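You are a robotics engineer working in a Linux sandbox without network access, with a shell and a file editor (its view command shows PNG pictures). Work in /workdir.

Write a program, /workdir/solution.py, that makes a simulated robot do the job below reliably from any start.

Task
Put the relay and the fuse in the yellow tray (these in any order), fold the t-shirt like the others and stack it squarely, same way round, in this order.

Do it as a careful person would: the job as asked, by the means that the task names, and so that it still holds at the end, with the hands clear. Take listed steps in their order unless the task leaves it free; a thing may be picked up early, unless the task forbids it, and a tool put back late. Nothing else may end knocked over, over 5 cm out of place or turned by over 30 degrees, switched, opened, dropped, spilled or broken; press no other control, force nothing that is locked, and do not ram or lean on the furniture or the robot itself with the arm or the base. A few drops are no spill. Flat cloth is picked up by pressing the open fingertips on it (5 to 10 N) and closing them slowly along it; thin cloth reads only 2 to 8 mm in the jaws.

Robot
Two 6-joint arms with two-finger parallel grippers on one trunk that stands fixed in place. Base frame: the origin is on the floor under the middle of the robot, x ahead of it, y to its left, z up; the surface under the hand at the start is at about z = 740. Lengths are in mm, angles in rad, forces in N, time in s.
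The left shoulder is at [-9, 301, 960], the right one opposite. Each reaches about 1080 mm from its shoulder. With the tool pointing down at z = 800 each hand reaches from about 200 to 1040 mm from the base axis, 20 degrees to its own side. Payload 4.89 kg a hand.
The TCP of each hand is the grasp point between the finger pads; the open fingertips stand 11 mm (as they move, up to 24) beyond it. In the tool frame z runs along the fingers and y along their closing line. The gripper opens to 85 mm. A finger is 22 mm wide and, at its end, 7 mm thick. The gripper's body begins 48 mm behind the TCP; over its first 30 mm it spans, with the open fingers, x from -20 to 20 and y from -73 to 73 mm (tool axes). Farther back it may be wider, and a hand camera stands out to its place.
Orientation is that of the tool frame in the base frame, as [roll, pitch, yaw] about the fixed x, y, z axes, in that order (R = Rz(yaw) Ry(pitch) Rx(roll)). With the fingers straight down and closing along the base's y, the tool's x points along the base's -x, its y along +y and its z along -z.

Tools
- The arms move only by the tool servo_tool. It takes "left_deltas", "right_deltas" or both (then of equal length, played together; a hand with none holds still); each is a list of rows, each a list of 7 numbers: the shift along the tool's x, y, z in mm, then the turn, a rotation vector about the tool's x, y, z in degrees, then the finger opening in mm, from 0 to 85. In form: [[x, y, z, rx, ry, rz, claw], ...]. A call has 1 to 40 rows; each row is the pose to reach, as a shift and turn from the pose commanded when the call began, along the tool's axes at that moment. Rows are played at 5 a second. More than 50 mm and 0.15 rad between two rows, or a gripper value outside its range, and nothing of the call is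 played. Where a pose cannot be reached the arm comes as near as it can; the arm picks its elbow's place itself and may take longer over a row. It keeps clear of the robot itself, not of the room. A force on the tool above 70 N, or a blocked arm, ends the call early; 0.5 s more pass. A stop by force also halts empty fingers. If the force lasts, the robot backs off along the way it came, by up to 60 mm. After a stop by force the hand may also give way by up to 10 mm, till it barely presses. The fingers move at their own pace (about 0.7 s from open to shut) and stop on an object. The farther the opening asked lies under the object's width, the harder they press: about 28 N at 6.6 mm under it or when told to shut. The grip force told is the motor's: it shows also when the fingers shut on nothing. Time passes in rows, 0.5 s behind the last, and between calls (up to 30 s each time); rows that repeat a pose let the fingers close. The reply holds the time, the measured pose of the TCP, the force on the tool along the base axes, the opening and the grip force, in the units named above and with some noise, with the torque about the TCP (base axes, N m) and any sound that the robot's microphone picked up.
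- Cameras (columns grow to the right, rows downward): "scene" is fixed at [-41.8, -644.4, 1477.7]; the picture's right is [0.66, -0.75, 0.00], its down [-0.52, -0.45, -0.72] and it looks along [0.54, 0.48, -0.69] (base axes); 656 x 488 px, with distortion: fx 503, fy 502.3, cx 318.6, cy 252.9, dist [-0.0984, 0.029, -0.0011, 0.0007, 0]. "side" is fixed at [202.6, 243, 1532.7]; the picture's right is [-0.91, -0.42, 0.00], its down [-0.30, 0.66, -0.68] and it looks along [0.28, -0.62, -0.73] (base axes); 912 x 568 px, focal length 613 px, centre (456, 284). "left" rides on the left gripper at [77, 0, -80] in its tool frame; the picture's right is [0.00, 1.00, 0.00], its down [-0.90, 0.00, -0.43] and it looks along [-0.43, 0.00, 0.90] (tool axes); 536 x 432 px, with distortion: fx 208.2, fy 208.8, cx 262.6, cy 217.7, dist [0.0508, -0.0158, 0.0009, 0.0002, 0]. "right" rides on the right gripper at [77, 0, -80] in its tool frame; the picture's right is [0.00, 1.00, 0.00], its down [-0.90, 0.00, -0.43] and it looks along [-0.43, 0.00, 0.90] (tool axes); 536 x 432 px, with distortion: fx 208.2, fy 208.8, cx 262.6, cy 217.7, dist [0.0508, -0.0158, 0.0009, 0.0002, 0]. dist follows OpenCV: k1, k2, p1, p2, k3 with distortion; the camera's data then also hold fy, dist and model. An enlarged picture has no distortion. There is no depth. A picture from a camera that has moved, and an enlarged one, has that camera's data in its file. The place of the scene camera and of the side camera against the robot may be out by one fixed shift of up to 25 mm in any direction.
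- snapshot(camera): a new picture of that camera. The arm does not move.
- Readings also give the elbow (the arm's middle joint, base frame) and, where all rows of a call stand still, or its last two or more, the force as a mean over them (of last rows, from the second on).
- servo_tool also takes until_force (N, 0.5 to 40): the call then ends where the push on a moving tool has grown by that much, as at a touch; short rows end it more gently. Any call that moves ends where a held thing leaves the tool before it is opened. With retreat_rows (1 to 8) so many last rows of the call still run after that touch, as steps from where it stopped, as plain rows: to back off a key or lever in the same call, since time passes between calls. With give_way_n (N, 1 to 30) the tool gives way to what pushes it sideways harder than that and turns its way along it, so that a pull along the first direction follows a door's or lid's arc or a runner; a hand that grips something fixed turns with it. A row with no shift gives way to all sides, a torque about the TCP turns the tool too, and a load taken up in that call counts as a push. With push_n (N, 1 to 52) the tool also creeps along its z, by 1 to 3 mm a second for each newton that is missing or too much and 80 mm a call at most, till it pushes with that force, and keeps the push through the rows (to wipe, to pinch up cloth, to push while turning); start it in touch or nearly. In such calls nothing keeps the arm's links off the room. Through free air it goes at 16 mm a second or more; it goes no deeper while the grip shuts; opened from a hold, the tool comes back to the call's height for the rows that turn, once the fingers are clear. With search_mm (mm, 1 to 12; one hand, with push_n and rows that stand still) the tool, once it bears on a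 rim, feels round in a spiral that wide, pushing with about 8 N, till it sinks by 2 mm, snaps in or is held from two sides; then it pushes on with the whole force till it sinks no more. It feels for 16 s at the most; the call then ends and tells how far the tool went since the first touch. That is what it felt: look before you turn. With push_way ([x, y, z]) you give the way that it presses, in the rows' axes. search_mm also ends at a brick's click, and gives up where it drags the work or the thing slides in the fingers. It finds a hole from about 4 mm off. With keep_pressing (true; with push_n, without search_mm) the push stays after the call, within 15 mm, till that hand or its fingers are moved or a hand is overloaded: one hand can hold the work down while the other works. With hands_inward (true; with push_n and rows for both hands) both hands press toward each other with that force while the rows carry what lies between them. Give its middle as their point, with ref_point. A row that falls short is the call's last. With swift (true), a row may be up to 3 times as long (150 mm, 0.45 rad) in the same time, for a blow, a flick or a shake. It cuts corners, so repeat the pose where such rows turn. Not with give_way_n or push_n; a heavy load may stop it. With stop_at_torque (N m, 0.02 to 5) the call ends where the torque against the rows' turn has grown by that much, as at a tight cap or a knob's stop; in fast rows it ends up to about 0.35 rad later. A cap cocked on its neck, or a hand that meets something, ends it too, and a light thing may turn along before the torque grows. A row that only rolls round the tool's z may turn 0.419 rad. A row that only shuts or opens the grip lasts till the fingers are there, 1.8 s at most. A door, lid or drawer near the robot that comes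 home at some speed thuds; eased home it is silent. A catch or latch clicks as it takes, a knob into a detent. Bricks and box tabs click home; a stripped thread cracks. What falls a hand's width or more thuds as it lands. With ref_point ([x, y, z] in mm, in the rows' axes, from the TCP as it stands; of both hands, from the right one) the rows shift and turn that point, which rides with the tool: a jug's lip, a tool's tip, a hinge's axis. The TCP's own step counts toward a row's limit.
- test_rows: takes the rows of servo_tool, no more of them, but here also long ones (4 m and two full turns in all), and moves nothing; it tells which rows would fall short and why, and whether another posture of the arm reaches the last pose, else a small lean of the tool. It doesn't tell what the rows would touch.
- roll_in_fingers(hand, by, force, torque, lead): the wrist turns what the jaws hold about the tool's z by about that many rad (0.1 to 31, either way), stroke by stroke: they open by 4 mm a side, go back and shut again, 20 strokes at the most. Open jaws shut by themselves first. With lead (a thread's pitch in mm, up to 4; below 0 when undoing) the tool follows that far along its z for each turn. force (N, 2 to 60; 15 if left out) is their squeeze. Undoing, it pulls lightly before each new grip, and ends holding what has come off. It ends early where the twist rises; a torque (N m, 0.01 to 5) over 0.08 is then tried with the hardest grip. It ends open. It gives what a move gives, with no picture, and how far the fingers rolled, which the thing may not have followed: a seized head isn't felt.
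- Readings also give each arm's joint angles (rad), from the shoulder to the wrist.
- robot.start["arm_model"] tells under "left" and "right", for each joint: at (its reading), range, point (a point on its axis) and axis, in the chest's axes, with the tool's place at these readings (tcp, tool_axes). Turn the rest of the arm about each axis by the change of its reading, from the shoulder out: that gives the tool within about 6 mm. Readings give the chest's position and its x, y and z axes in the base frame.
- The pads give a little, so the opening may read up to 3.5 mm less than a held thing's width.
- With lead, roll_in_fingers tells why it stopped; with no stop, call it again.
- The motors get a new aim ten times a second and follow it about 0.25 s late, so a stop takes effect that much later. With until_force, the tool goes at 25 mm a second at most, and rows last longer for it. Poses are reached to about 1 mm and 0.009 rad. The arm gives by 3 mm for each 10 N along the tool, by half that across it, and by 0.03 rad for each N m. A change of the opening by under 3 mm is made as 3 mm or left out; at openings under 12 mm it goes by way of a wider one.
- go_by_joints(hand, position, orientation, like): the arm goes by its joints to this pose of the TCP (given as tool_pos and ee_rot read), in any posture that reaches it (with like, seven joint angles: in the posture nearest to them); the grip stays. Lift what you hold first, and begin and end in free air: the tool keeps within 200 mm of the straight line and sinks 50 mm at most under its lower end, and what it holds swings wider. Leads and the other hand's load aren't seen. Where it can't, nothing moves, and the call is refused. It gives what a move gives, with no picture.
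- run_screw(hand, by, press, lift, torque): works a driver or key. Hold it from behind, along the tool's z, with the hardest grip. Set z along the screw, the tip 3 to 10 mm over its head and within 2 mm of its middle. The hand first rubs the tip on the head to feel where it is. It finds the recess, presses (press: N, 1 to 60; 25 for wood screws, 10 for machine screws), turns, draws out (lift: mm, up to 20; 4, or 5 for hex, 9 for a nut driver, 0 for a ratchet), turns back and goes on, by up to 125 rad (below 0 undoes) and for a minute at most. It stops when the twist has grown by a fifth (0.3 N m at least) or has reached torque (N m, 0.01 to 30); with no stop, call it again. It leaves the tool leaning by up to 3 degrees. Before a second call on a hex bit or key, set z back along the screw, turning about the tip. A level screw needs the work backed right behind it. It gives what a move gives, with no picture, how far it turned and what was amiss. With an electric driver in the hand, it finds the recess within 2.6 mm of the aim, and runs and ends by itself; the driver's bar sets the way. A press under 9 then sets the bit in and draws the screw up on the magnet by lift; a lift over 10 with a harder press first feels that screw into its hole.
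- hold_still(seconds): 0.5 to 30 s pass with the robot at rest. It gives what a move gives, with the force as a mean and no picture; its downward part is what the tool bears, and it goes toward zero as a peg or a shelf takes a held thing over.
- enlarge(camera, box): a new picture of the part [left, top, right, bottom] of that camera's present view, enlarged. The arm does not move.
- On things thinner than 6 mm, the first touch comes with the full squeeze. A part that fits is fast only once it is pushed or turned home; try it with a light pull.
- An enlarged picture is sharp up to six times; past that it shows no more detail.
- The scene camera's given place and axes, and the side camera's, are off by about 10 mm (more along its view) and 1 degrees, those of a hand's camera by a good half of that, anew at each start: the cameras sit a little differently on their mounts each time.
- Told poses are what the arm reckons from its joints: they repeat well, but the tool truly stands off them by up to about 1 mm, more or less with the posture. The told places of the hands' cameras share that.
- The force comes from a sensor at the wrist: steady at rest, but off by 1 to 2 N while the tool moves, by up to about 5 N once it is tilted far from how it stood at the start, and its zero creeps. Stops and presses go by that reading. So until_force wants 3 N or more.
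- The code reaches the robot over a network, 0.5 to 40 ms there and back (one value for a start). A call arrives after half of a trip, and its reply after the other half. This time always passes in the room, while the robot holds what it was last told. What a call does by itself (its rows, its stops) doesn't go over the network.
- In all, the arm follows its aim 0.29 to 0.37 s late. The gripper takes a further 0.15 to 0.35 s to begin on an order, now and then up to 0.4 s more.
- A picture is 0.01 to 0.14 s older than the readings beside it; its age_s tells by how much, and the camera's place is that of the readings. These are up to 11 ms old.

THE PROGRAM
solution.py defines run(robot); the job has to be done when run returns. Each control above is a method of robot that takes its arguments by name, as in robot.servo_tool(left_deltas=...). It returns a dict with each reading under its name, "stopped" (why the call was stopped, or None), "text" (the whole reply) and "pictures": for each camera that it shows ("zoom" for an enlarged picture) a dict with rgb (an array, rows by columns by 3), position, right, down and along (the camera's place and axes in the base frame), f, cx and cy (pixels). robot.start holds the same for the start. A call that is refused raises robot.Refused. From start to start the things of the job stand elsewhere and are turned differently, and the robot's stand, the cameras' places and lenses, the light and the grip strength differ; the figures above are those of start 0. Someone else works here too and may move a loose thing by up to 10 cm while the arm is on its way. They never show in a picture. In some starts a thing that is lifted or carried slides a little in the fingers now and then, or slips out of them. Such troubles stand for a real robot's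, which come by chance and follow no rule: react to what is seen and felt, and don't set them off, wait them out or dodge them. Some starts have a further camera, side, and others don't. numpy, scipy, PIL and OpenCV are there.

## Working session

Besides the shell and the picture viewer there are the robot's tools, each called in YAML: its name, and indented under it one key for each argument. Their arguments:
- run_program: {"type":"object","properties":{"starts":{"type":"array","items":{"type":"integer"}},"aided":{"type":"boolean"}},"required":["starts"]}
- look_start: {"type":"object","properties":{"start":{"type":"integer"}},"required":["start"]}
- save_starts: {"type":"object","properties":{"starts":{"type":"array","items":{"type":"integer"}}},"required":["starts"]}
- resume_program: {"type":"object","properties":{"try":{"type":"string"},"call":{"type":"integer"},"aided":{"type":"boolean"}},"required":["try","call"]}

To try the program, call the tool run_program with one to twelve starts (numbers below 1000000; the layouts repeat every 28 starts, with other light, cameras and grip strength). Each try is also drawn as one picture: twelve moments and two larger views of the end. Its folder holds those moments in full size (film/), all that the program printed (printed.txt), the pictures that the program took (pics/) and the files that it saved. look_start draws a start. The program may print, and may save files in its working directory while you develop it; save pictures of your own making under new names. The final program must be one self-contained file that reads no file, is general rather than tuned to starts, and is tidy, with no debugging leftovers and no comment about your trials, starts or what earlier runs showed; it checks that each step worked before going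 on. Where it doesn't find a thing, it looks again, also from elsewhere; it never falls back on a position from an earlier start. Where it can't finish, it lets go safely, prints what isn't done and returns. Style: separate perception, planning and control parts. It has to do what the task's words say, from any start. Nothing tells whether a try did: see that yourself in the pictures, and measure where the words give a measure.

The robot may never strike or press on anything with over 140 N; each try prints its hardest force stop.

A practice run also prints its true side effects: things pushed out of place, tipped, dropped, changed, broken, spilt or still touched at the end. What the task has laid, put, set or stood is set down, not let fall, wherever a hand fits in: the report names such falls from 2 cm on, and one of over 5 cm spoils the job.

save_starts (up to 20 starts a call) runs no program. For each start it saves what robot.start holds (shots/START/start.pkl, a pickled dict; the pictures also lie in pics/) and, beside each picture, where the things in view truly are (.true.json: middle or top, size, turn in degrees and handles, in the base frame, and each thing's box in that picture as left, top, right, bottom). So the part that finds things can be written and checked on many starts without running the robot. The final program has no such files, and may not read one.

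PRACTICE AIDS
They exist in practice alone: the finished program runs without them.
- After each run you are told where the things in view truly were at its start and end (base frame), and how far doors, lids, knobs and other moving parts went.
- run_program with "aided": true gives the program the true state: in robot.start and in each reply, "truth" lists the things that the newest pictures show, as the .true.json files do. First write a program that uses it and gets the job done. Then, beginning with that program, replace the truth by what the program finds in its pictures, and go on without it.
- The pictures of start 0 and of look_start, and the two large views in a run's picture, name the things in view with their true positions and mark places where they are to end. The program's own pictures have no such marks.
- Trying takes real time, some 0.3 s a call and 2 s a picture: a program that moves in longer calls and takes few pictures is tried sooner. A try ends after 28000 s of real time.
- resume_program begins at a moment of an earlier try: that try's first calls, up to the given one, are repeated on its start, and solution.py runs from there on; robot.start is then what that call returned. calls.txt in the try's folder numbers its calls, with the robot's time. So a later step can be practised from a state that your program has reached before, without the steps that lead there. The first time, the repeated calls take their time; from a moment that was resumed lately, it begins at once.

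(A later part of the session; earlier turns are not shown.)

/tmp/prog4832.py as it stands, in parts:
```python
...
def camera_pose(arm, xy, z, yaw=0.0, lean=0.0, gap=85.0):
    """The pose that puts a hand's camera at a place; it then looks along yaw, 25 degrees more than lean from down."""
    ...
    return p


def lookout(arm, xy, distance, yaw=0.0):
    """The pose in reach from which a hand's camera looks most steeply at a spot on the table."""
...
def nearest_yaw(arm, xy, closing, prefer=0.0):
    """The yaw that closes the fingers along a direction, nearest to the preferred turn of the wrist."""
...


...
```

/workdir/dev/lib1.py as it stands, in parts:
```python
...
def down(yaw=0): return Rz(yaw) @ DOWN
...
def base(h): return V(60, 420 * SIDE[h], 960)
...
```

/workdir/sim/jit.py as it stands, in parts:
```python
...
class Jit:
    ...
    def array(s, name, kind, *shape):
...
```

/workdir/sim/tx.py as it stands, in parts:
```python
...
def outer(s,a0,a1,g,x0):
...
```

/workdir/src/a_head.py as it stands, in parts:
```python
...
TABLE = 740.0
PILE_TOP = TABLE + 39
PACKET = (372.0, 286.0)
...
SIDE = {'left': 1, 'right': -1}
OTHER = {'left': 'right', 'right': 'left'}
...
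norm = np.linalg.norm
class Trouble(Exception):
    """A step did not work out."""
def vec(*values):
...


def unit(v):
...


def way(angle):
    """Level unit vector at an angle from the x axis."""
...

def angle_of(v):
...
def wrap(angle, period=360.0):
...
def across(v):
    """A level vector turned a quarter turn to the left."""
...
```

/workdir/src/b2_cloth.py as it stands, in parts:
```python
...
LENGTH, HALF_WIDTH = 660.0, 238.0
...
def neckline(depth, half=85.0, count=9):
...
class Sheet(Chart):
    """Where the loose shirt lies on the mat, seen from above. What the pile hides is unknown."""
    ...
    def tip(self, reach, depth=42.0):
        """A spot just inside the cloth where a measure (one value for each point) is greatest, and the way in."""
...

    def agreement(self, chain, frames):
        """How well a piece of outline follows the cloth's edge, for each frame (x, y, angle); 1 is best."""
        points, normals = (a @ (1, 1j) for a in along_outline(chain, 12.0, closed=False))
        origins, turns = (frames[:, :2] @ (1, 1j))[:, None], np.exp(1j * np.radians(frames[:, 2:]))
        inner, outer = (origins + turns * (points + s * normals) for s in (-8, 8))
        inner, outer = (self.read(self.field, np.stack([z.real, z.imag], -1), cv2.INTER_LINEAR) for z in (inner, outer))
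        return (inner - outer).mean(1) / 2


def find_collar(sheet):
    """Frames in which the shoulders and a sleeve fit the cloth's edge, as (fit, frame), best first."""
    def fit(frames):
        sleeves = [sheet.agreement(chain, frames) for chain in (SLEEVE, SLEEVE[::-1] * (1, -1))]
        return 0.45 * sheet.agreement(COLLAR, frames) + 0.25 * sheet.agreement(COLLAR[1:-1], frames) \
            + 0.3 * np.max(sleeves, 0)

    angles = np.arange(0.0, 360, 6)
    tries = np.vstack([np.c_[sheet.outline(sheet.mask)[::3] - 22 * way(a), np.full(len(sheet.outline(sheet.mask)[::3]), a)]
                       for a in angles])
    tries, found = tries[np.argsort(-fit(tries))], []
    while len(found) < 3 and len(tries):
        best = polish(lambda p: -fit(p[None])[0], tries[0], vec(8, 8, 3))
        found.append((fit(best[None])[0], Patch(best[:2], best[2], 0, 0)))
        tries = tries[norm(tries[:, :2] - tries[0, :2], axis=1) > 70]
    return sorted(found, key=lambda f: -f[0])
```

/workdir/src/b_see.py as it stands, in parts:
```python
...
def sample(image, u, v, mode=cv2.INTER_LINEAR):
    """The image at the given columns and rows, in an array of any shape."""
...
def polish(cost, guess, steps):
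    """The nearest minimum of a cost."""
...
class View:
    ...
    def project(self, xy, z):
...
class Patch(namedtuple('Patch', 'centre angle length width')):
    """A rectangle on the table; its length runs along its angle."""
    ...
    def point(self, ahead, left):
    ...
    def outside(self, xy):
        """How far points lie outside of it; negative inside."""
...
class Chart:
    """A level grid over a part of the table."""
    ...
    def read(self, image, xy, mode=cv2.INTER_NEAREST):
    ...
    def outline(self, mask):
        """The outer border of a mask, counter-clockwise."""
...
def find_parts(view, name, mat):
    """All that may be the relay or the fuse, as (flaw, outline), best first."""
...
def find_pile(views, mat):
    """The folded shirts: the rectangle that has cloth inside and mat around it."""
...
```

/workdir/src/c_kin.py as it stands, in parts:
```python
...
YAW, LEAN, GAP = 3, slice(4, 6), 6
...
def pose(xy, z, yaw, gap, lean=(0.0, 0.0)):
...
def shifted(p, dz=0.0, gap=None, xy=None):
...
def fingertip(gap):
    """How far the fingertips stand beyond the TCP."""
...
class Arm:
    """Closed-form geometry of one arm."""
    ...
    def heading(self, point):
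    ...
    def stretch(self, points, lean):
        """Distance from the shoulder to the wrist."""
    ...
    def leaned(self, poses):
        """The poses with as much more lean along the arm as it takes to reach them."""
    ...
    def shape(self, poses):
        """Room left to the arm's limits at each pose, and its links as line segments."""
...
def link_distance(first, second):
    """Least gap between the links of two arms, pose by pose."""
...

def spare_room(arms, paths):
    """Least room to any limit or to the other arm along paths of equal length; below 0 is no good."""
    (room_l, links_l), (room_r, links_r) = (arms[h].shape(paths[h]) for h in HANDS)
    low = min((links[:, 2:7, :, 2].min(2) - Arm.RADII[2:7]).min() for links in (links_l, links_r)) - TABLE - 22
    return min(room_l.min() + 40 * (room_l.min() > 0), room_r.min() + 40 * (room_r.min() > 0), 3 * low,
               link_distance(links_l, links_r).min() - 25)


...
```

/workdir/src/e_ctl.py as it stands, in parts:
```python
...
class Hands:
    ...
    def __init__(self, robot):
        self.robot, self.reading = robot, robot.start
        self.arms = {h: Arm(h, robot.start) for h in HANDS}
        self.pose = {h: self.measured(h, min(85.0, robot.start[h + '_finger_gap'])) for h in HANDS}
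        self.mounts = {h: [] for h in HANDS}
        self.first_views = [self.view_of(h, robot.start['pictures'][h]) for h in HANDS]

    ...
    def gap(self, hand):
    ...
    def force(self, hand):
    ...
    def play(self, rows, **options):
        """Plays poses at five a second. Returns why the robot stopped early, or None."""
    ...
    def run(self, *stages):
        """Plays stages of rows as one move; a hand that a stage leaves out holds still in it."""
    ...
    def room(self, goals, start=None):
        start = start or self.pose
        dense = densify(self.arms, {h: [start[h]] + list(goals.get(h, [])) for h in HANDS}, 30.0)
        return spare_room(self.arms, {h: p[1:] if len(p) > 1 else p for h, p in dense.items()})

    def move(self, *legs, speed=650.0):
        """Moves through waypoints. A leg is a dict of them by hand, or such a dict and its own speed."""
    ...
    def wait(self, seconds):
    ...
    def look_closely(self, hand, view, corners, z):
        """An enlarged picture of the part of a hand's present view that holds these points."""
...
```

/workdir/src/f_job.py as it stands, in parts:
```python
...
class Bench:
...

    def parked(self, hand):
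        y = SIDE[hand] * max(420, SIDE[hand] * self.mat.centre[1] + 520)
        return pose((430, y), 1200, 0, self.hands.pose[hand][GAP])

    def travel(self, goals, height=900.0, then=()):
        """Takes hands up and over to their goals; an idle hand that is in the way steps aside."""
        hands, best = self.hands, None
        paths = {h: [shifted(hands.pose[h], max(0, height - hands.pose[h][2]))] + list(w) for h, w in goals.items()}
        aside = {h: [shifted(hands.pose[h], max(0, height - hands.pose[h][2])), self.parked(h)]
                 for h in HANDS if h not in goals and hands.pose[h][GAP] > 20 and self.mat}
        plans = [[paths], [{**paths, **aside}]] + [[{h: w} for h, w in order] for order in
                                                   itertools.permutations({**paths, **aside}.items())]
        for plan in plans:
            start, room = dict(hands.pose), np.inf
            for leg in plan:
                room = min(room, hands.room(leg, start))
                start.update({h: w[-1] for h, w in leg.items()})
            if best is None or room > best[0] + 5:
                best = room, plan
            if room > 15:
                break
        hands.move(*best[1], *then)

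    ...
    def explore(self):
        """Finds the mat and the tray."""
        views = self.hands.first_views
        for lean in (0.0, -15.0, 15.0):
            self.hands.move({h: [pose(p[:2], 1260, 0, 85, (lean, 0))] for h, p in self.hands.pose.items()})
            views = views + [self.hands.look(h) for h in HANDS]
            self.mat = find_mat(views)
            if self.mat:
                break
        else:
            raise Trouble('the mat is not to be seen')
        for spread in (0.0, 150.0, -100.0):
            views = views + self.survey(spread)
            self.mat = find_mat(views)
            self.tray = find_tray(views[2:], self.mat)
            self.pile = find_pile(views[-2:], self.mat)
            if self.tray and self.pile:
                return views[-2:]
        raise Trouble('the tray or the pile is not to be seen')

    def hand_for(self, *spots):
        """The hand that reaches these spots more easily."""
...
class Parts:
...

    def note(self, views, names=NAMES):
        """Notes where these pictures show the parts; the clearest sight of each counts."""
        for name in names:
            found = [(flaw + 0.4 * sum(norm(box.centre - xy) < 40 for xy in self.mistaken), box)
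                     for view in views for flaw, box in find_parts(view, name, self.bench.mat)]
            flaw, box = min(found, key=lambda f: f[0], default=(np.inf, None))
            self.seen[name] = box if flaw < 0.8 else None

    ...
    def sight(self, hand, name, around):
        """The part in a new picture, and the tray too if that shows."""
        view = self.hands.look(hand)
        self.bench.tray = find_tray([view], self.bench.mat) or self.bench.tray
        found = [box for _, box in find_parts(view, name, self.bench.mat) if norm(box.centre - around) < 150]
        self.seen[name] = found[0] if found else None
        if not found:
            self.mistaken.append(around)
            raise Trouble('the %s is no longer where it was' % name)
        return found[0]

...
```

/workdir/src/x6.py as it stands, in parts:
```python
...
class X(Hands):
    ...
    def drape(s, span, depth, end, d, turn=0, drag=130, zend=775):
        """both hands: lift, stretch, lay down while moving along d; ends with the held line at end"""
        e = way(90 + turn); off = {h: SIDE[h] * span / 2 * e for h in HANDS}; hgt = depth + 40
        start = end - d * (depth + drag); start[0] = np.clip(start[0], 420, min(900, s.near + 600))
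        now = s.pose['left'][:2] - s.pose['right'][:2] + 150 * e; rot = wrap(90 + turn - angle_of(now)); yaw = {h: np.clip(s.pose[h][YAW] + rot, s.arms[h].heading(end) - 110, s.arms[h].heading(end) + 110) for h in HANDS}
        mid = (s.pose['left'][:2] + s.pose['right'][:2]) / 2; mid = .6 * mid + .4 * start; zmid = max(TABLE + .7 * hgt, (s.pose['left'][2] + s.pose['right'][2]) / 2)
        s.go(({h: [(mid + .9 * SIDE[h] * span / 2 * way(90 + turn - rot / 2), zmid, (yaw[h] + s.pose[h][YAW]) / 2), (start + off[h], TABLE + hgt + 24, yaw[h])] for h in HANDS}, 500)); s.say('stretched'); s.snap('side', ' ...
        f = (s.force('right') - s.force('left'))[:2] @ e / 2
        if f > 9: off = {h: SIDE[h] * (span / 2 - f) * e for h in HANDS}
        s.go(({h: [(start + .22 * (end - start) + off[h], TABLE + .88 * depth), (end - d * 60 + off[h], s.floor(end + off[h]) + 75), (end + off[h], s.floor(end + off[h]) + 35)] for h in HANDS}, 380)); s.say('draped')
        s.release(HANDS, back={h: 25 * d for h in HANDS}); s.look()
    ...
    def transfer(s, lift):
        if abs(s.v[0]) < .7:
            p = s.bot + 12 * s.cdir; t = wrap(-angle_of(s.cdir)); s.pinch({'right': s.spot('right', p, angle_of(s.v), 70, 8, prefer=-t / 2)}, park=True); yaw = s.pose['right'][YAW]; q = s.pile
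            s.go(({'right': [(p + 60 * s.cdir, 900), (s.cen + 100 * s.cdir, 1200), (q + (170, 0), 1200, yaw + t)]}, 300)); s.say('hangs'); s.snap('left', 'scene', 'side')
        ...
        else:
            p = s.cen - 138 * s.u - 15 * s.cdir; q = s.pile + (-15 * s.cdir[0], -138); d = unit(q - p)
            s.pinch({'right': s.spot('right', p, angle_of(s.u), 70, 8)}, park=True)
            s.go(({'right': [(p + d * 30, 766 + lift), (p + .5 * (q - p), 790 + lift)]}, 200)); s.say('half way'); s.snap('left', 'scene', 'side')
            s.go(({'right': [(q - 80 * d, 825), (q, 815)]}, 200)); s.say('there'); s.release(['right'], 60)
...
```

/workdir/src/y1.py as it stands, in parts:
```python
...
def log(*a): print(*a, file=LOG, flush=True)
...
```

View /workdir/view/a.jpg

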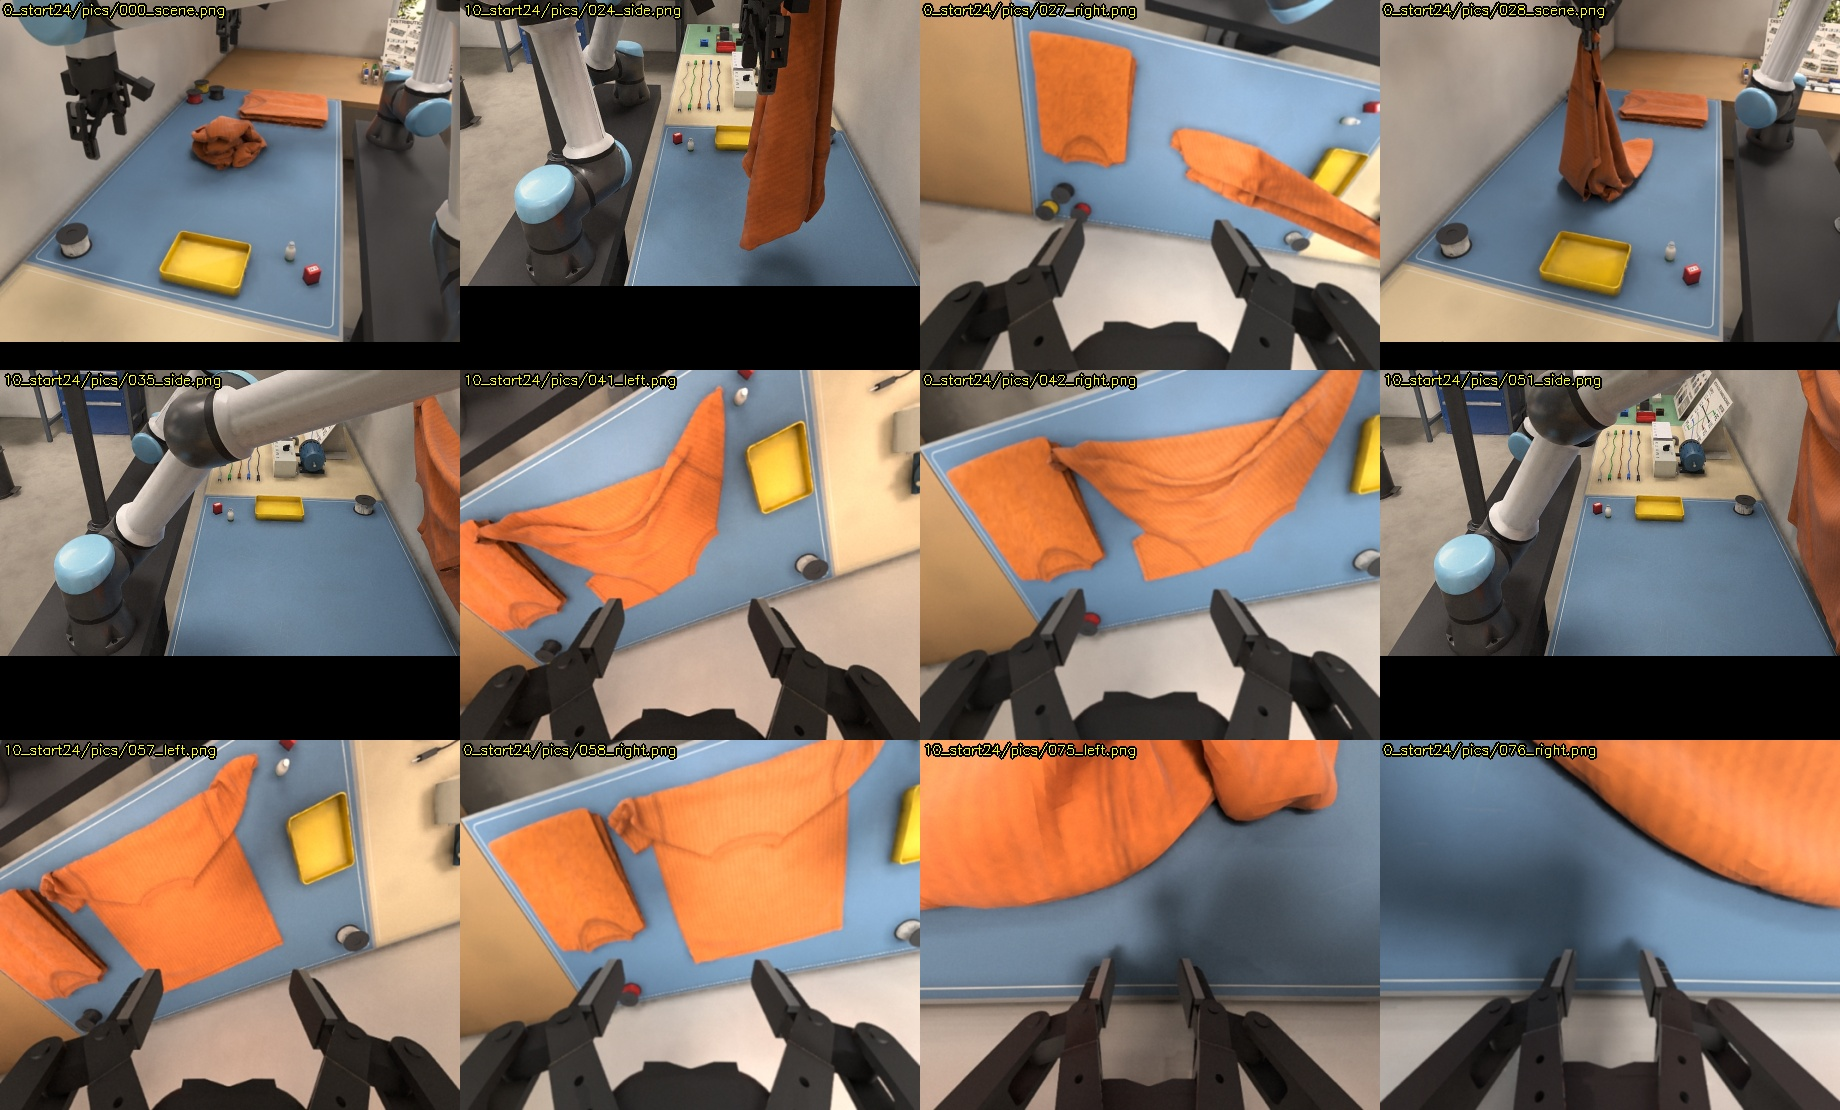

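```bash
cd /workdir; cat > src/d2_plan.py <<'EOF'


# ======================================================================================
# Planning: handling the shirt
# ======================================================================================
HANG = TABLE + 810
FOLD = PACKET[1] / 2 - 5


def pinch_pose(arm, xy, closing, gap, floor, wall):
    """The most upright pose with both open fingertips on a spot, closing along an angle if the arm can."""
    wanted = nearest_yaw(arm, xy, closing, -35.0 * arm.side)
    options = [(yaw, lean) for yaw in np.linspace(wanted, arm.heading(xy), 7) for lean in range(-38, 37, 2)]
    poses = np.array([pose(xy - fingertip(gap) * way(lean)[1] * way(yaw),
                           floor + 2 + vec(fingertip(gap), 11) @ abs(way(lean)), yaw, gap, lean * way(yaw))
                      for yaw, lean in options])
    length, (room, links) = arm.stretch(poses[:, :3], poses[:, LEAN]), arm.shape(poses)
    good = (length < arm.FARTHEST - 3) & (length > arm.NEAREST + 3) & (room > 0) & (wall_room(links, wall) > 0)
    cost = np.where(good, [abs(lean) + 0.35 * abs(yaw - wanted) for yaw, lean in options], np.inf)
    return poses[np.argmin(cost)] if good.any() else None


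def arc(start, goal, height, z):
    """Waypoints of a half ellipse from a pose to a spot at height z."""
    return [shifted(start, height * np.sin(a) + (z - start[2]) * a / np.pi,
                    xy=start[:2] + (goal - start[:2]) * (1 - np.cos(a)) / 2) for a in np.linspace(0, np.pi, 9)[1:]]


def trailing(length, height, friction=0.7):
    """How far the end of a cloth trails behind hands that drag it at a height."""
    aloft = np.linspace(height, length, 200)[:-1]
    slack = friction * (length - aloft)
    k = np.argmin(abs(aloft ** 2 - height ** 2 - 2 * height * slack))
    return slack[k] * np.arcsinh(aloft[k] / slack[k]) + length - aloft[k]


def tow(packet, hold, goal):
    """Waypoints for a spot of the packet, so that dragging it brings the packet onto a goal rectangle."""
    lever = packet.local(hold) + vec(16, 0)
    tail = norm(lever) + 136 ** 2 / norm(lever)
    end = goal.point(*packet.local(hold))
    share = np.linspace(0, 1, 13)[1:, None]
    best = None
    for bend in np.arange(-260.0, 261.0, 5.0):
        path = hold + share * (end - hold) + bend * np.sin(np.pi * share) * across(unit(end - hold))
        rear = hold - tail * way(packet.angle + angle_of(lever))
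        for xy in (a + k * (b - a) for a, b in zip(np.vstack([hold, path]), path) for k in (0.25, 0.5, 0.75, 1)):
            rear = xy + tail * unit(rear - xy)
        miss = abs(wrap(angle_of(end - rear) - angle_of(lever) - goal.angle))
        if best is None or miss < best[0]:
            best = miss, bend, path
    return best[1:]


class Lane:
    """The free part of the mat between the tray and the pile, and how the arms reach it."""

    def __init__(self, arms, near, wall, tray, pile):
        self.arms, self.near, self.wall, self.tray, self.pile = arms, near, wall, tray, pile
        self.left, self.right = tray.corners()[:, 1].min(), pile.corners()[:, 1].max() + 10

    def middle(self, right_room, left_room):
        """The y nearest to the robot's middle that leaves so much room to the pile and to the tray."""
        return min(max(-40.0, self.right + right_room), self.left - left_room)

    def floor(self, xy):
        return PILE_TOP if self.pile.outside(xy) < 70 else TABLE

    def pinch(self, hand, xy, closing, gap, floor=TABLE):
        return pinch_pose(self.arms[hand], xy, closing, gap, floor, self.wall)

    def reach(self, ys, z, lean):
        """The least and the greatest x at which the hands reach their y's at a height, leaning so far at most."""
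        xs = np.arange(150.0, self.wall - 55, 10)
        good = np.ones(len(xs), bool)
        for hand, y in ys.items():
            poses = self.arms[hand].leaned(np.array([pose((x, y), z, 0, 0) for x in xs]))
            good &= (self.arms[hand].shape(poses)[0] > 5) & (norm(poses[:, LEAN], axis=1) <= lean)
        if not good.any():
            raise Trouble('the hands do not both reach the free part of the mat')
        return xs[good].min(), xs[good].max()

    def trail(self, hand):
        """Where the low end of the shirt comes down from a hand, and where that hand goes to draw it out."""
        arm, other = self.arms[hand], self.arms[OTHER[hand]]
        spots = Chart((self.near + 70, self.right + 50), (self.near + 480, self.left - 50), 25.0).xy.reshape(-1, 2)
        aloft = arm.shape(arm.leaned(np.array([pose(xy, HANG, arm.heading(xy), 0) for xy in spots])))[0]
        taken = norm(spots - other.base[:2], axis=1)
        options = []
        for turn in range(-40, 81, 20):
            ends = spots + 330 * way(arm.side * (90 + turn))
            line = np.linspace(spots, ends, 5)
            free = np.min([self.tray.outside(line).min(0) - 110, self.pile.outside(line).min(0) - 60,
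                           line[3, :, 0] - self.near - 40, self.wall - 170 - ends[:, 0], 4 * (aloft - 2),
                           taken - 400, 900 - taken, norm(ends - arm.base[:2], axis=1) - 330], 0)
            score = np.minimum(free, 20) - abs(turn) / 4 - norm((spots + ends) / 2 - (540, -60), axis=1) / 25
            options.append((score.max(), spots[np.argmax(score)], ends[np.argmax(score)]))
        return max(options, key=lambda o: o[0])[1:]
EOF
cat > src/g_shirt.py <<'EOF'


class Handling:
    """The moves that cloth takes: pinching, hanging, laying, carrying and letting go."""

    def __init__(self, bench):
        self.bench, self.hands, self.arms = bench, bench.hands, bench.arms
        self.lane = Lane(self.arms, bench.near, self.hands.wall, bench.tray, bench.pile)

    def holds(self, hand):
        return self.hands.pose[hand][GAP] < 5 and self.hands.gap(hand) > 1.0

    def to(self, hand, xy, z, yaw=None, lean=(0.0, 0.0)):
        now = self.hands.pose[hand]
        return pose(xy, z, now[YAW] if yaw is None else yaw, now[GAP], lean)

    def press(self, spots, thickness):
        """Sets open fingertips on cloth of about that thickness, with some 7 N."""
        hands, rise = self.hands, max(0.0, thickness - 4)
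        self.bench.travel({h: [shifted(p, rise + 105), shifted(p, rise + 32)] for h, p in spots.items()}, 880)
        zero = {h: hands.force(h)[2] for h in spots}
        hands.run({h: [shifted(p, rise + dz) for dz in (15, 3, 0)] for h, p in spots.items()})
        for _ in range(8):
            load = {h: hands.force(h)[2] - zero[h] for h in spots}
            steps = {h: -5.0 if f < 1.5 else 0.3 * (f - 8) for h, f in load.items()
                     if f > 18 or (f < 3.2 and hands.pose[h][2] > spots[h][2] - 3.5)}
            if not steps:
                return
            hands.run({h: [shifted(hands.pose[h], max(dz, spots[h][2] - 4 - hands.pose[h][2]))] for h, dz in steps.items()})

    def shut(self, towards, slowly=False):
        """Closes fingers along the cloth; the finger on the given side of each hand stays where it is."""
        rows = {}
        for hand, toward in towards.items():
            p = self.hands.pose[hand]
            axis = way(p[YAW] + 90)
            drift = axis * np.sign(axis @ toward + 1e-6) * p[GAP] / 2 * (not slowly)
            rows[hand] = [shifted(p, fingertip(p[GAP] * (1 - k)) - fingertip(p[GAP]), p[GAP] * (1 - k), p[:2] + k * drift)
                          for k in np.linspace(0, 1, 5 if slowly else 7)[1:]]
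            rows[hand] += [shifted(rows[hand][-1], 0.2 * k) for k in (1, 2, 3)]
        self.hands.run(rows)

    def pinch(self, spots, towards, thickness=4.0):
        """Pinches cloth up from the table; a hand that comes up empty tries once more, farther in."""
        if any(p is None for p in spots.values()):
            raise Trouble('the cloth is out of reach')
        self.press(spots, thickness)
        self.shut(towards, V.get('slow', False))
        empty = [h for h in spots if not self.holds(h)]
        if empty:
            self.hands.move({h: [shifted(self.hands.pose[h], 35), shifted(spots[h], 40)] for h in empty}, speed=200)
            self.press({h: shifted(spots[h], xy=spots[h][:2] + 10 * unit(towards[h])) for h in empty}, thickness)
            self.shut({h: towards[h] for h in empty}, slowly=True)
        if not all(self.holds(h) for h in spots):
            raise Trouble('the fingers caught no cloth')

    def pinch_one(self, xy, closing, toward, gap=45.0, thickness=4.0, goal=None, among=HANDS):
        """Pinches a spot with the hand that is better at it and at the goal. Returns that hand."""
        def effort(hand):
            poses = [self.lane.pinch(hand, spot, closing, gap) for spot in (xy, xy if goal is None else goal)]
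            if any(p is None for p in poses):
                return np.inf
            return sum(norm(p[LEAN]) + abs(norm(p[:2] - self.arms[hand].base[:2]) - 620) / 30 for p in poses)

        hand = min(among, key=effort)
        self.pinch({hand: self.lane.pinch(hand, xy, closing, gap)}, {hand: toward}, thickness)
        return hand

    def pinch_pair(self, points, closing, inward, gap=42.0, thickness=4.0):
        """Pinches two spots at once; the cloth between them stays as it lies."""
        points = dict(zip(HANDS, sorted(points, key=lambda xy: -xy[1])))
        self.pinch({h: self.lane.pinch(h, xy, closing, gap) for h, xy in points.items()},
                   {h: unit(points[OTHER[h]] - xy) + inward for h, xy in points.items()}, thickness)

    def let_go(self, which, gap=40.0, back=(0.0, 0.0)):
        rows = {h: self.hands.pose[h] for h in which}
        self.hands.run({h: [shifted(p, 0.2 * k, gap) for k in (1, 2, 3)]
                        + [shifted(p, dz, gap, p[:2] + vec(*back) * min(1, dz / 40)) for dz in (15, 45, 85)]
                        for h, p in rows.items()})

    def lay_end(self, hand, low):
        """Hangs the shirt from a hand and draws its lowest end out on the mat, toward the other hand."""
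        other, (tip, end) = OTHER[hand], self.lane.trail(hand)
        now, course = self.hands.pose, unit(end - tip)
        watch = pose((max(400, tip[0] - 110), tip[1] - SIDE[hand] * 270), 1170, 0, 85)
        rise = [self.to(hand, now[hand][:2], max(1000, now[hand][2]))]
        self.bench.travel({other: [watch]}, then=()) if self.hands.room({hand: rise + [self.to(hand, tip, HANG)], other: [shifted(now[other], 0, 85), watch]}) < 10 else None
        self.hands.move(({hand: rise + [self.to(hand, tip, HANG)], other: [shifted(now[other], max(0, 950 - now[other][2]), 85), watch]}, 600))
        note('hung', 'side')
        self.hands.move(({hand: [self.to(hand, tip + 40 * course, low + 290), self.to(hand, end, low, lean=-25 * course)]}, 350))
        return course

    def take_end(self, hand, course):
        """Pinches the end that trails on the mat from the other hand."""
        hands, holder = self.hands, OTHER[hand]
        for _ in range(3):
            if not self.holds(holder):
                raise Trouble('the shirt slipped from the fingers')
            plumb = hands.pose[holder][:2]
            sheet = Sheet([hands.look(hand)], self.bench.mat, self.bench.pile)
            out = sheet.points - plumb
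            spot, inward = sheet.tip(np.where(out @ course < 0, norm(out, axis=1), 0))
            note('end', 'scene', sheet=sheet, marks=[spot])
            grasp = self.lane.pinch(hand, spot, angle_of(inward) + 90, 50)
            if norm(spot - plumb) > 170 and grasp is not None and hands.room({hand: [shifted(grasp, 100), grasp]}) > -5:
                return self.pinch({hand: grasp}, {hand: inward})
            hands.move({holder: [shifted(hands.pose[holder], -65, xy=plumb + 70 * course)]}, speed=250)
        raise Trouble('no end of the shirt lies free')

    def hand_over(self, giver):
        """Lifts the shirt with both hands; then one lets go."""
        now = self.hands.pose
        middle = (now['left'][:2] + now['right'][:2]) / 2
        self.hands.move({h: [self.to(h, middle + (0, SIDE[h] * 150), 1300)] for h in HANDS}, speed=500)
        self.hands.run({giver: [shifted(now[giver], 2.5 * k, 85) for k in range(1, 5)]})

    def drape(self, ys, start, end, length, speed=380.0):
        """Lays what hangs from both hands down toward the robot, and lets go."""
        legs = {}
        for hand, y in ys.items():
            low = self.lane.floor(vec(end, y)) + 35
            course = [(start - 40, TABLE + length), ((start + end) / 2, TABLE + 0.53 * length + 24), (end + 55, low + 50), (end, low)]
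            legs[hand] = [self.to(hand, (x, y), z) for x, z in course]
        self.hands.move(legs, speed=speed)
        note('draped', 'scene')
        self.let_go(HANDS, back=(-15, 0))

    def spread(self):
        """Stretches the shirt between the hands and lays it down."""
        hands, lane = self.hands, self.lane
        y = lane.middle(335, 335 + 25)
        ends = {h: y + SIDE[h] * 335 for h in HANDS}
        start = min(lane.near + 600, lane.reach({h: y + SIDE[h] * 270 for h in HANDS}, 1255, 75)[1])
        shoulders = lane.reach({h: y + SIDE[h] * 150 for h in HANDS}, 765, 26)[1]
        end = max(lane.reach(ends, 780, 28)[0], min(lane.near + 70, start - 490, shoulders - 420))
        hands.move({h: [self.to(h, (start, y + SIDE[h] * 270), 1255)] for h in HANDS}, speed=500)
        hands.play({h: np.linspace(hands.pose[h], shifted(hands.pose[h], xy=(start, ends[h])), 14)[1:] for h in HANDS}, until_force=5)
        if not all(self.holds(h) for h in HANDS):
            raise Trouble('the shirt slipped from the fingers')
        note('stretched', 'side')
        self.drape({h: hands.pose[h][1] for h in HANDS}, start, end, 440)

    def carry(self, xy, goal, closing, thickness):
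        """Takes a spot of the cloth over to a goal in an arc."""
        hand = self.pinch_one(xy, closing, goal - xy, 40, thickness, goal)
        start = self.hands.pose[hand]
        goal = goal - (start[:2] - xy) * (1, 1) + 2 * ((start[:2] - xy) - unit(goal - xy) * ((start[:2] - xy) @ unit(goal - xy)))
        self.hands.move({hand: arc(start, goal, max(25, 0.35 * norm(goal - start[:2])), TABLE + 40)}, speed=240)
        note('carried', 'scene')
        self.let_go([hand], 34)

    def set_down(self):
        """Lays whatever the hands hold on the mat and opens them."""
        hands, lane = self.hands, self.lane
        holders = sorted((h for h in HANDS if self.holds(h)), key=lambda h: -hands.pose[h][2])
        keeper = holders[0] if holders and hands.pose[holders[0]][2] > TABLE + 110 else None
        free = [h for h in HANDS if h != keeper and hands.pose[h][GAP] < 30]
        if free:
            with suppress(Trouble):
                hands.grip(free, 50)
        if keeper:
            spot = vec(lane.near + 230, lane.middle(230, 250))
            with suppress(Trouble):
                self.bench.travel({keeper: [self.to(keeper, spot, max(1100, hands.pose[keeper][2]))]})
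            with suppress(Trouble):
                hands.move({keeper: [self.to(keeper, spot + (0, SIDE[keeper] * 60), TABLE + 70)]}, speed=350)
            with suppress(Trouble):
                hands.grip([keeper], 50)


class Shirt(Handling):
    """Unfolds the shirt, folds it like those on the pile and stacks it."""

    def look(self, x=None, y=None, distance=620.0, level=TABLE + 5):
        lane = self.lane
        x, y = lane.near + 380 if x is None else x, (lane.left + lane.right) / 2 if y is None else y
        self.bench.travel({h: [lookout(self.arms[h], vec(x, y + SIDE[h] * 170), distance)] for h in HANDS}, 880)
        self.views = [self.hands.look(h) for h in HANDS]
        return Sheet(self.views, self.bench.mat, self.bench.pile, level)

    def take_anywhere(self, sheet):
        """Takes a heap by its top, or else a spread shirt by a tip. Returns the hand that holds it."""
        hands = self.hands
        if sheet.area < 95000:
            top = Sheet(self.views, self.bench.mat, self.bench.pile, TABLE + 70).points.mean(0)
            hand = self.bench.hand_for(top)
            for z in (TABLE + 100, TABLE + 62):
                p = pose(top, z, self.arms[hand].heading(top), 60)
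                self.bench.travel({hand: [shifted(p, 110)]}, 880, [({hand: [p]}, 200)])
                hands.grip([hand], 0)
                if self.holds(hand):
                    return hand
        return self.take_tip(sheet, norm(sheet.points - sheet.points.mean(0), axis=1))

    def take_tip(self, sheet, measure, among=HANDS):
        """Pinches the tip in reach at which a measure is greatest. Returns the hand that holds it."""
        distance = np.min([abs(norm(sheet.points - self.arms[h].base[:2], axis=1) - 640) for h in among], 0)
        usable = (distance < 380) & (self.bench.pile.outside(sheet.points) > 75) & (self.bench.tray.outside(sheet.points) > 25)
        spot, inward = sheet.tip(np.where(usable, measure, -np.inf))
        note('tip', sheet=sheet, marks=[spot])
        return self.pinch_one(spot, angle_of(inward) + 90, inward, 50, among=among)

    def shake_out(self, holder, passes):
        """Takes the lowest point of the hanging shirt so many times, then spreads it between the last two."""
        for left in range(passes, 0, -1):
            course = self.lay_end(holder, 1180 if left == 1 else 1100)
            self.take_end(OTHER[holder], course)
            if left > 1:
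                self.hand_over(holder)
                holder = OTHER[holder]
        self.spread()

    def face_up(self, frame):
        hand = min(HANDS, key=lambda h: norm(self.hands.pose[h][:2] - frame.centre))
        box = Patch(frame.point(70, 0), frame.angle, 240, 300).corners()
        view = self.hands.look_closely(hand, self.views[HANDS.index(hand)], box, TABLE + 5)
        return judge_face(view, frame)

    def unfold(self):
        """Spreads the shirt till its shoulders lie free, its right one on the left. Returns the collar's frame."""
        sheet, misses = self.look(), 0
        self.shake_out(self.take_anywhere(sheet), 2)
        for _ in range(5):
            sheet = self.look()
            fit, frame = find_collar(sheet)[0]
            note('collar %.2f %s' % (fit, frame), sheet=sheet, frame=frame)
            if fit < 0.55 or abs(way(frame.angle)[0]) < 0.5:
                misses += 1
                self.shake_out(self.take_tip(sheet, sheet.points[:, 0]), 1 + (misses > 1))
            elif self.face_up(frame) == (way(frame.angle)[0] < 0):
                return sheet, frame
            else:
                self.shake_out(self.take_tip(sheet, sheet.points[:, 1], ['right']), 1)
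        raise Trouble('the shirt does not come open')

    def turn_over(self, sheet, frame):
        """Hangs the shirt by its shoulders and lays it on its face, collar toward the robot. Returns its axis."""
        hands, lane = self.hands, self.lane
        half, inset, across_edge = V.get('shoulder', (150, 22, False))
        spots = [sheet.edge(frame.point(-40, b), way(frame.angle)) + inset * way(frame.angle) for b in (half, -half)]
        note('shoulders', sheet=sheet, marks=spots)
        self.pinch_pair(spots, frame.angle + 90 * (not across_edge), way(frame.angle))
        held = {h: hands.pose[h].copy() for h in HANDS}
        line = held['left'][:2] - held['right'][:2]
        length = LENGTH - np.mean([frame.local(p[:2])[0] for p in held.values()])
        y = lane.middle(262, 262)
        ys = {h: y + SIDE[h] * (norm(line) / 2 - 2) for h in HANDS}
        high = TABLE + length + 65
        start = min(lane.reach(ys, high, 92)[1], lane.near + 650)
        end = max(lane.reach(ys, 775, 34)[0], start - length - 35)
        turn = wrap(90 - angle_of(line))
        middle = (held['left'][:2] + held['right'][:2]) / 2
        legs = {}
        for h, p in held.items():
            yaw = p[YAW] + turn if not across_edge else p[YAW] + turn
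            legs[h] = [self.to(h, p[:2] - 25 * way(frame.angle) * -1, TABLE + 230)] + [
                self.to(h, middle + k * (vec(start, y) - middle) + (ys[h] - y) * way(90 - turn * (1 - k)),
                        TABLE + 230 + k * (high - TABLE - 230), p[YAW] + k * turn) for k in (0.35, 0.7, 1)]
        hands.move(legs, speed=450)
        hands.wait(0.7)
        if not all(self.holds(h) for h in HANDS):
            raise Trouble('the shirt slipped from the fingers')
        note('by the shoulders %.0f %.0f %.0f' % (start, end, length), 'side', 'scene')
        self.drape(ys, start, end, length)
        return Patch(vec(end - (LENGTH - length), y), 0.0, LENGTH, 0.0)

    def fold_sides(self, axis):
        """Folds in whatever lies outside the packet's width. Returns the sheet and its axis."""
        sheet = self.look(axis.centre[0] + 400, axis.centre[1])
        corners = hem_corners(sheet, axis)
        width = norm(corners[0] - corners[1])
        note('hem %.0f' % width, 'scene', sheet=sheet, marks=corners, frame=axis)
        if width > 2 * HALF_WIDTH - 40:
            axis = axis._replace(angle=angle_of(corners.mean(0) - axis.centre))
        for corner in corners:
            a, b = axis.local(corner)
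            if abs(b) > FOLD + 25:
                self.fold_in(axis, a - 22, b, 4)
        for _ in range(7):
            sheet = self.look(axis.centre[0] + 400, axis.centre[1])
            if axis.centre[0] < self.lane.near - 20:
                axis = self.draw_on(sheet, axis)
                continue
            a, b = bulge(sheet, axis)
            note('bulge %.0f %.0f' % (a, b), sheet=sheet, marks=[axis.point(a, b)], frame=axis)
            if abs(b) < FOLD + 20:
                break
            self.fold_in(axis, a, b, 6)
        else:
            sheet = self.look(axis.centre[0] + 400, axis.centre[1])
        return sheet, axis

    def fold_in(self, axis, a, b, thickness):
        """Turns the cloth's edge at a spot over the side fold."""
        hold = b - np.sign(b) * 15
        goal = np.sign(b) * min(2 * FOLD - abs(hold), FOLD - 20)
        self.carry(axis.point(a, hold), axis.point(a, goal), axis.angle, thickness)

    def draw_on(self, sheet, axis):
        """Draws the shirt by its hem till the collar lies on the table. Returns the moved axis."""
        hands, lane = self.hands, self.lane
        hem = sheet.edge(axis.point(LENGTH + 120, 0), -way(axis.angle))
        hand = self.bench.hand_for(hem + (150, 0))
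        shift = lane.near + 25 - (hem[0] - LENGTH + 15)
        far = lane.reach({hand: hem[1]}, 800, 46)[1]
        spot = hem - max(30, hem[0] + shift - far) * way(axis.angle)
        self.pinch_one(spot, axis.angle + 90, -way(axis.angle), 45, 6, among=[hand])
        start = hands.pose[hand]
        goal = start[:2] + shift * way(axis.angle)
        hands.move({hand: [shifted(start, 25, xy=start[:2] + 0.1 * (goal - start[:2])), shifted(start, 30, xy=goal), shifted(start, 22, xy=goal)]}, speed=160)
        self.let_go([hand])
        return axis._replace(centre=hem + (shift - LENGTH) * way(axis.angle))

    def fold_across(self, sheet, axis):
        """Lays the collar end over the hem, so that the front shows. Returns the packet."""
        hands, lane, ahead = self.hands, self.lane, way(axis.angle)
        half, inset, across_edge = V.get('collar', (122, 15, False))
        hem = np.median([axis.local(sheet.edge(axis.point(LENGTH + 120, b), -ahead))[0] for b in (-90, 0, 90)])
        edge = np.mean([axis.local(sheet.edge(axis.point(-100, b), ahead))[0] for b in (-105, 105)])
        spots = [axis.point(edge + inset, b) for b in (half, -half)]
        note('collar end %.0f %.0f' % (edge, hem), sheet=sheet, marks=spots, frame=axis)
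        self.pinch_pair(spots, axis.angle + 90 * (not across_edge), ahead, 36, 8)
        held = {h: axis.local(hands.pose[h][:2]) for h in HANDS}
        grip = np.mean([p[0] for p in held.values()])
        length, top = hem - grip, PACKET[0] - 28
        under = length - top - 15
        ys = {h: axis.point(LENGTH - 50, held[h][1])[1] for h in HANDS}
        far = min(lane.reach(ys, 800, 40)[1], lane.near + 640) - axis.centre[0]
        fold = min(self.bench.pile.centre[0] - PACKET[0] / 2 + 220 - axis.centre[0], far - top, hem - under - 25)
        heights = np.arange(40.0, length - 20, 4)
        height = heights[np.argmin([abs(grip + 20 + trailing(length, h) - fold - under) for h in heights])]
        course = [(grip + 8, 60), (grip + 20, height), (fold, top + 12), (fold + 0.5 * top, 0.58 * top + 12), (fold + top - 35, 62), (fold + top, 28)]
        note('cross %s' % np.round(course).tolist())
        legs = [{h: [self.to(h, axis.point(a, held[h][1]), TABLE + 24 + z) for a, z in part] for h in HANDS} for part in (course[:2], course[2:])]
        hands.move((legs[0], 220))
        note('lifted', 'scene', 'side')
        hands.move((legs[1], 260))
        if not all(self.holds(h) for h in HANDS):
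            raise Trouble('the shirt slipped from the fingers')
        note('folded', 'scene')
        self.let_go(HANDS, 34, 15 * ahead)
        centre = axis.point(fold + PACKET[0] / 2, 0)
        sheet = self.look(centre[0], centre[1], 480, TABLE + 14)
        packet = fit_packet(sheet, Patch(centre, axis.angle, *PACKET))
        note('packet %s planned %s' % (packet, centre), 'scene', sheet=sheet, box=packet)
        return packet

    def stack(self, packet):
        """Drags the packet by its edge onto the pile."""
        hands, bench, arm = self.hands, self.bench, self.arms['right']
        above = camera_pose(arm, bench.pile.centre - (40, 0), PILE_TOP + 400, 0, -8)
        bench.travel({'right': [above], 'left': [bench.parked('left')]})
        pile = find_pile([hands.look('right')], bench.mat) or bench.pile
        lift, ahead = V.get('tow', (100, -100))
        spot = packet.point(ahead, -packet.width / 2 + 16)
        self.pinch_one(spot, packet.angle + 90, way(packet.angle + 90), 50, 22, among=['right'])
        start = hands.pose['right']
        bend, path = tow(packet, start[:2], pile)
        gone = np.cumsum(norm(np.diff(np.vstack([start[:2], path]), axis=0), axis=1))
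        heights = np.interp(gone, [0, 70, gone[-1] - 230, gone[-1] - 50, gone[-1]],
                            [start[2], TABLE + 24 + lift, TABLE + 24 + lift, PILE_TOP + 52, PILE_TOP + 42])
        turn = wrap(pile.angle - packet.angle)
        note('tow %.0f %s %s' % (bend, pile, hands.gap('right')))
        legs = [self.to('right', xy, z, start[YAW] + turn * g / gone[-1]) for xy, z, g in zip(path, heights, gone)]
        hands.move({'right': legs[:6]}, speed=180)
        note('half way', 'scene', 'side')
        hands.move({'right': legs[6:]}, speed=180)
        note('there', 'scene', 'side')
        self.let_go(['right'], 50)
        bench.travel({'right': [above]})
        view = hands.look('right')
        hands.look_closely('right', view, pile._replace(length=480, width=400).corners(), PILE_TOP)
        note('stacked', 'scene', 'side', sheet=Sheet([view], bench.mat, None, PILE_TOP + 10), box=pile, views=[view], level=PILE_TOP + 10)

    def fold_and_stack(self):
        for _ in range(3):
            try:
                return self.stack(self.fold_across(*self.fold_sides(self.turn_over(*self.unfold()))))
            except Trouble as trouble:
                print('Starting the shirt over: %s.' % trouble)
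                note('TROUBLE %s' % trouble, 'scene', trace=True)
                self.set_down()
        raise Trouble('the shirt is not folded and stacked')
EOF
python3 - <<'EOF'
import re
p='/workdir/src/b2_cloth.py'; s=open(p).read()
s=s.replace('''    def agreement(self''','''    def edge(self, xy, direction, reach=330.0):
        """Where a line from a point first meets the cloth."""
        line = xy + np.outer(np.arange(0, reach, 1.5), direction)
        inside = self.read(self.mask.astype('f4'), line, cv2.INTER_LINEAR) > 0.5
        if not inside.any():
            raise Trouble('the shirt does not lie where it was laid')
        return line[np.argmax(inside)]

    def agreement(self''')
s=s.replace('''    angles = np.arange(0.0, 360, 6)
    tries = np.vstack([np.c_[sheet.outline(sheet.mask)[::3] - 22 * way(a), np.full(len(sheet.outline(sheet.mask)[::3]), a)]
                       for a in angles])
''','''    border = sheet.outline(sheet.mask)[::3]
    tries = np.vstack([np.c_[border - 22 * way(a), np.full(len(border), a)] for a in np.arange(0.0, 360, 6)])
''')
s+='''

def neckline_strength(view, frame):
    """How clearly a line runs across the cloth where the front's neckline would be."""
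    offsets = np.arange(-30.0, 45.0, 1.5)
    curve = neckline(85, count=41)[6:-6]
    normals = unit(np.gradient(curve, axis=0)) @ np.array([[0, 1], [-1, 0]])
    best = 0.0
    for shift in (-12, -6, 0, 6, 12):
        local = curve[:, None] + (0, shift) + offsets[:, None] * normals[:, None]
        xy = frame.centre + local @ np.array([way(frame.angle), way(frame.angle + 90)])
        shade = np.log(sample(view.rgb[..., 1], *view.project(xy, TABLE + 4)) + 5)
        ridge = ndimage.gaussian_filter1d(shade, 4.0, axis=1) - ndimage.gaussian_filter1d(shade, 1.0, axis=1)
        best = max(best, np.percentile(ndimage.maximum_filter1d(ridge, 3, axis=1), 30, axis=0)[8:-8].max())
    return best


def hem_corners(sheet, axis):
    """The left and the right corner of the end that lies farthest along an axis."""
    local = axis.local(sheet.points)
    end = local[:, 0] > local[:, 0].max() - 150
    return np.array([sheet.points[end][np.argmax(local[end] @ (1, side))] for side in (1, -1)])


def bulge(sheet, axis):
    """The middle of the part of the cloth's edge that lies farthest from an axis, in that axis's frame."""
    local = axis.local(sheet.outline(sheet.mask))
    peak = local[np.argmax(abs(local[:, 1]))]
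    return np.median(local[(local[:, 1] * np.sign(peak[1]) > abs(peak[1]) - 6) & (abs(local[:, 0] - peak[0]) < 120), 0]), peak[1]


def fit_packet(sheet, guess):
    """The rectangle that follows the cloth's edge best."""
    border = sheet.outline(sheet.mask)

    def misfit(p):
        return np.sqrt(25 + Patch(p[:2], *p[2:]).outside(border) ** 2).mean()

    best = polish(misfit, np.r_[sheet.points.mean(0), guess[1:]], vec(10, 10, 4, 20, 20))
    best = polish(misfit, best, vec(4, 4, 2, 8, 8))
    return Patch(best[:2], *best[2:])
'''
open(p,'w').write(s)

p='/workdir/src/c_kin.py'; s=open(p).read()
s=s.replace('''def spare_room(arms, paths):''','''def wall_room(links, wall):
    """Room between an arm and the wall behind the table, pose by pose."""
    return wall - 10 - (links[..., 0].max(2) + Arm.RADII).max(1)


def spare_room(arms, paths, wall):''')
s=s.replace('''               link_distance(links_l, links_r).min() - 25)''','''               link_distance(links_l, links_r).min() - 25, 2 * min(wall_room(k, wall).min() for k in (links_l, links_r)))''')
open(p,'w').write(s)

p='/workdir/src/e_ctl.py'; s=open(p).read()
s=s.replace("for h, p in dense.items()})","for h, p in dense.items()}, self.wall)")
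s=s.replace("        self.mounts = {h: [] for h in HANDS}\n","        self.mounts, self.wall = {h: [] for h in HANDS}, np.inf\n")
open(p,'w').write(s)

p='/workdir/src/f_job.py'; s=open(p).read()
s=s.replace('''    def parked(self, hand):
        y = SIDE[hand] * max(420, SIDE[hand] * self.mat.centre[1] + 520)
''','''    def parked(self, hand, farther=0.0):
        y = SIDE[hand] * (max(420, SIDE[hand] * self.mat.centre[1] + 520) + farther)
''')
s=s.replace('''        aside = {h: [shifted(hands.pose[h], max(0, height - hands.pose[h][2])), self.parked(h)]
                 for h in HANDS if h not in goals and hands.pose[h][GAP] > 20 and self.mat}
        plans = [[paths], [{**paths, **aside}]] + [[{h: w} for h, w in order] for order in
                                                   itertools.permutations({**paths, **aside}.items())]
''','''        plans = [[paths]]
        for farther in (0.0, 280.0):
            both = {h: [shifted(hands.pose[h], max(0, height - hands.pose[h][2])), self.parked(h, farther)]
                    for h in HANDS if h not in goals and hands.pose[h][GAP] > 20 and self.mat}
            both.update(paths)
            plans += [[both]] + [[{h: w} for h, w in order] for order in itertools.permutations(both.items())]
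''')
s=s.replace('''            if self.tray and self.pile:
''','''            if self.tray and self.pile:
                self.hands.wall = self.mat.centre[0] + self.mat.length / 2 + 10
''')
s=s.replace('''            found = [(flaw + 0.4 * sum(norm(box.centre - xy) < 40 for xy in self.mistaken), box)
                     for view in views for flaw, box in find_parts(view, name, self.bench.mat)]
''','''            found = [(flaw + 0.4 * sum(norm(box.centre - xy) < 40 for xy in self.mistaken), box)
                     for view in views for flaw, box in self.candidates(view, name)]
''')
s=s.replace('''    def note(self, views, names=NAMES):''','''    def candidates(self, view, name):
        """What may be a part in a picture; the relay's white label is not the fuse."""
        found = find_parts(view, name, self.bench.mat)
        relays = find_parts(view, 'relay', self.bench.mat)[:1] if name == 'fuse' and found else []
        return [f for f in found if all(norm(f[1].centre - relay.centre) > 22 for _, relay in relays)]

    def note(self, views, names=NAMES):''')
s=s.replace("for _, box in find_parts(view, name, self.bench.mat) if norm(box.centre - around) < 150]","for _, box in self.candidates(view, name) if norm(box.centre - around) < 150]")
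open(p,'w').write(s)
EOF
python3 - <<'EOF'
import json,glob
for f in sorted(glob.glob('/workdir/runs/01[12]_*/out.json')):
    o=json.load(open(f)); L=json.load(open('/workdir/sim/layouts.json'))[f.split('start')[1].split('/')[0]]
    m=o['mat']; print(f.split('/')[3], round(m[0]-m[2]/2-L['near']), round(m[0]+m[2]/2-L['near']), end=' | ')
EOF
```

```text
011_start0 15 700 | 011_start1 15 700 | 011_start10 15 700 | 011_start11 10 715 | 011_start2 10 695 | 011_start3 15 705 | 011_start4 10 705 | 011_start5 15 695 | 011_start6 15 705 | 011_start7 20 710 | 011_start8 15 705 | 011_start9 20 710 | 012_start12 10 695 | 012_start13 15 710 | 012_start14 15 690 | 012_start15 15 700 | 012_start16 15 700 | 012_start17 15 695 | 012_start18 15 700 | 012_start19 15 705 | 012_start20 20 700 | 012_start21 20 710 | 012_start22 15 695 | 012_start23 15 695 | 
```

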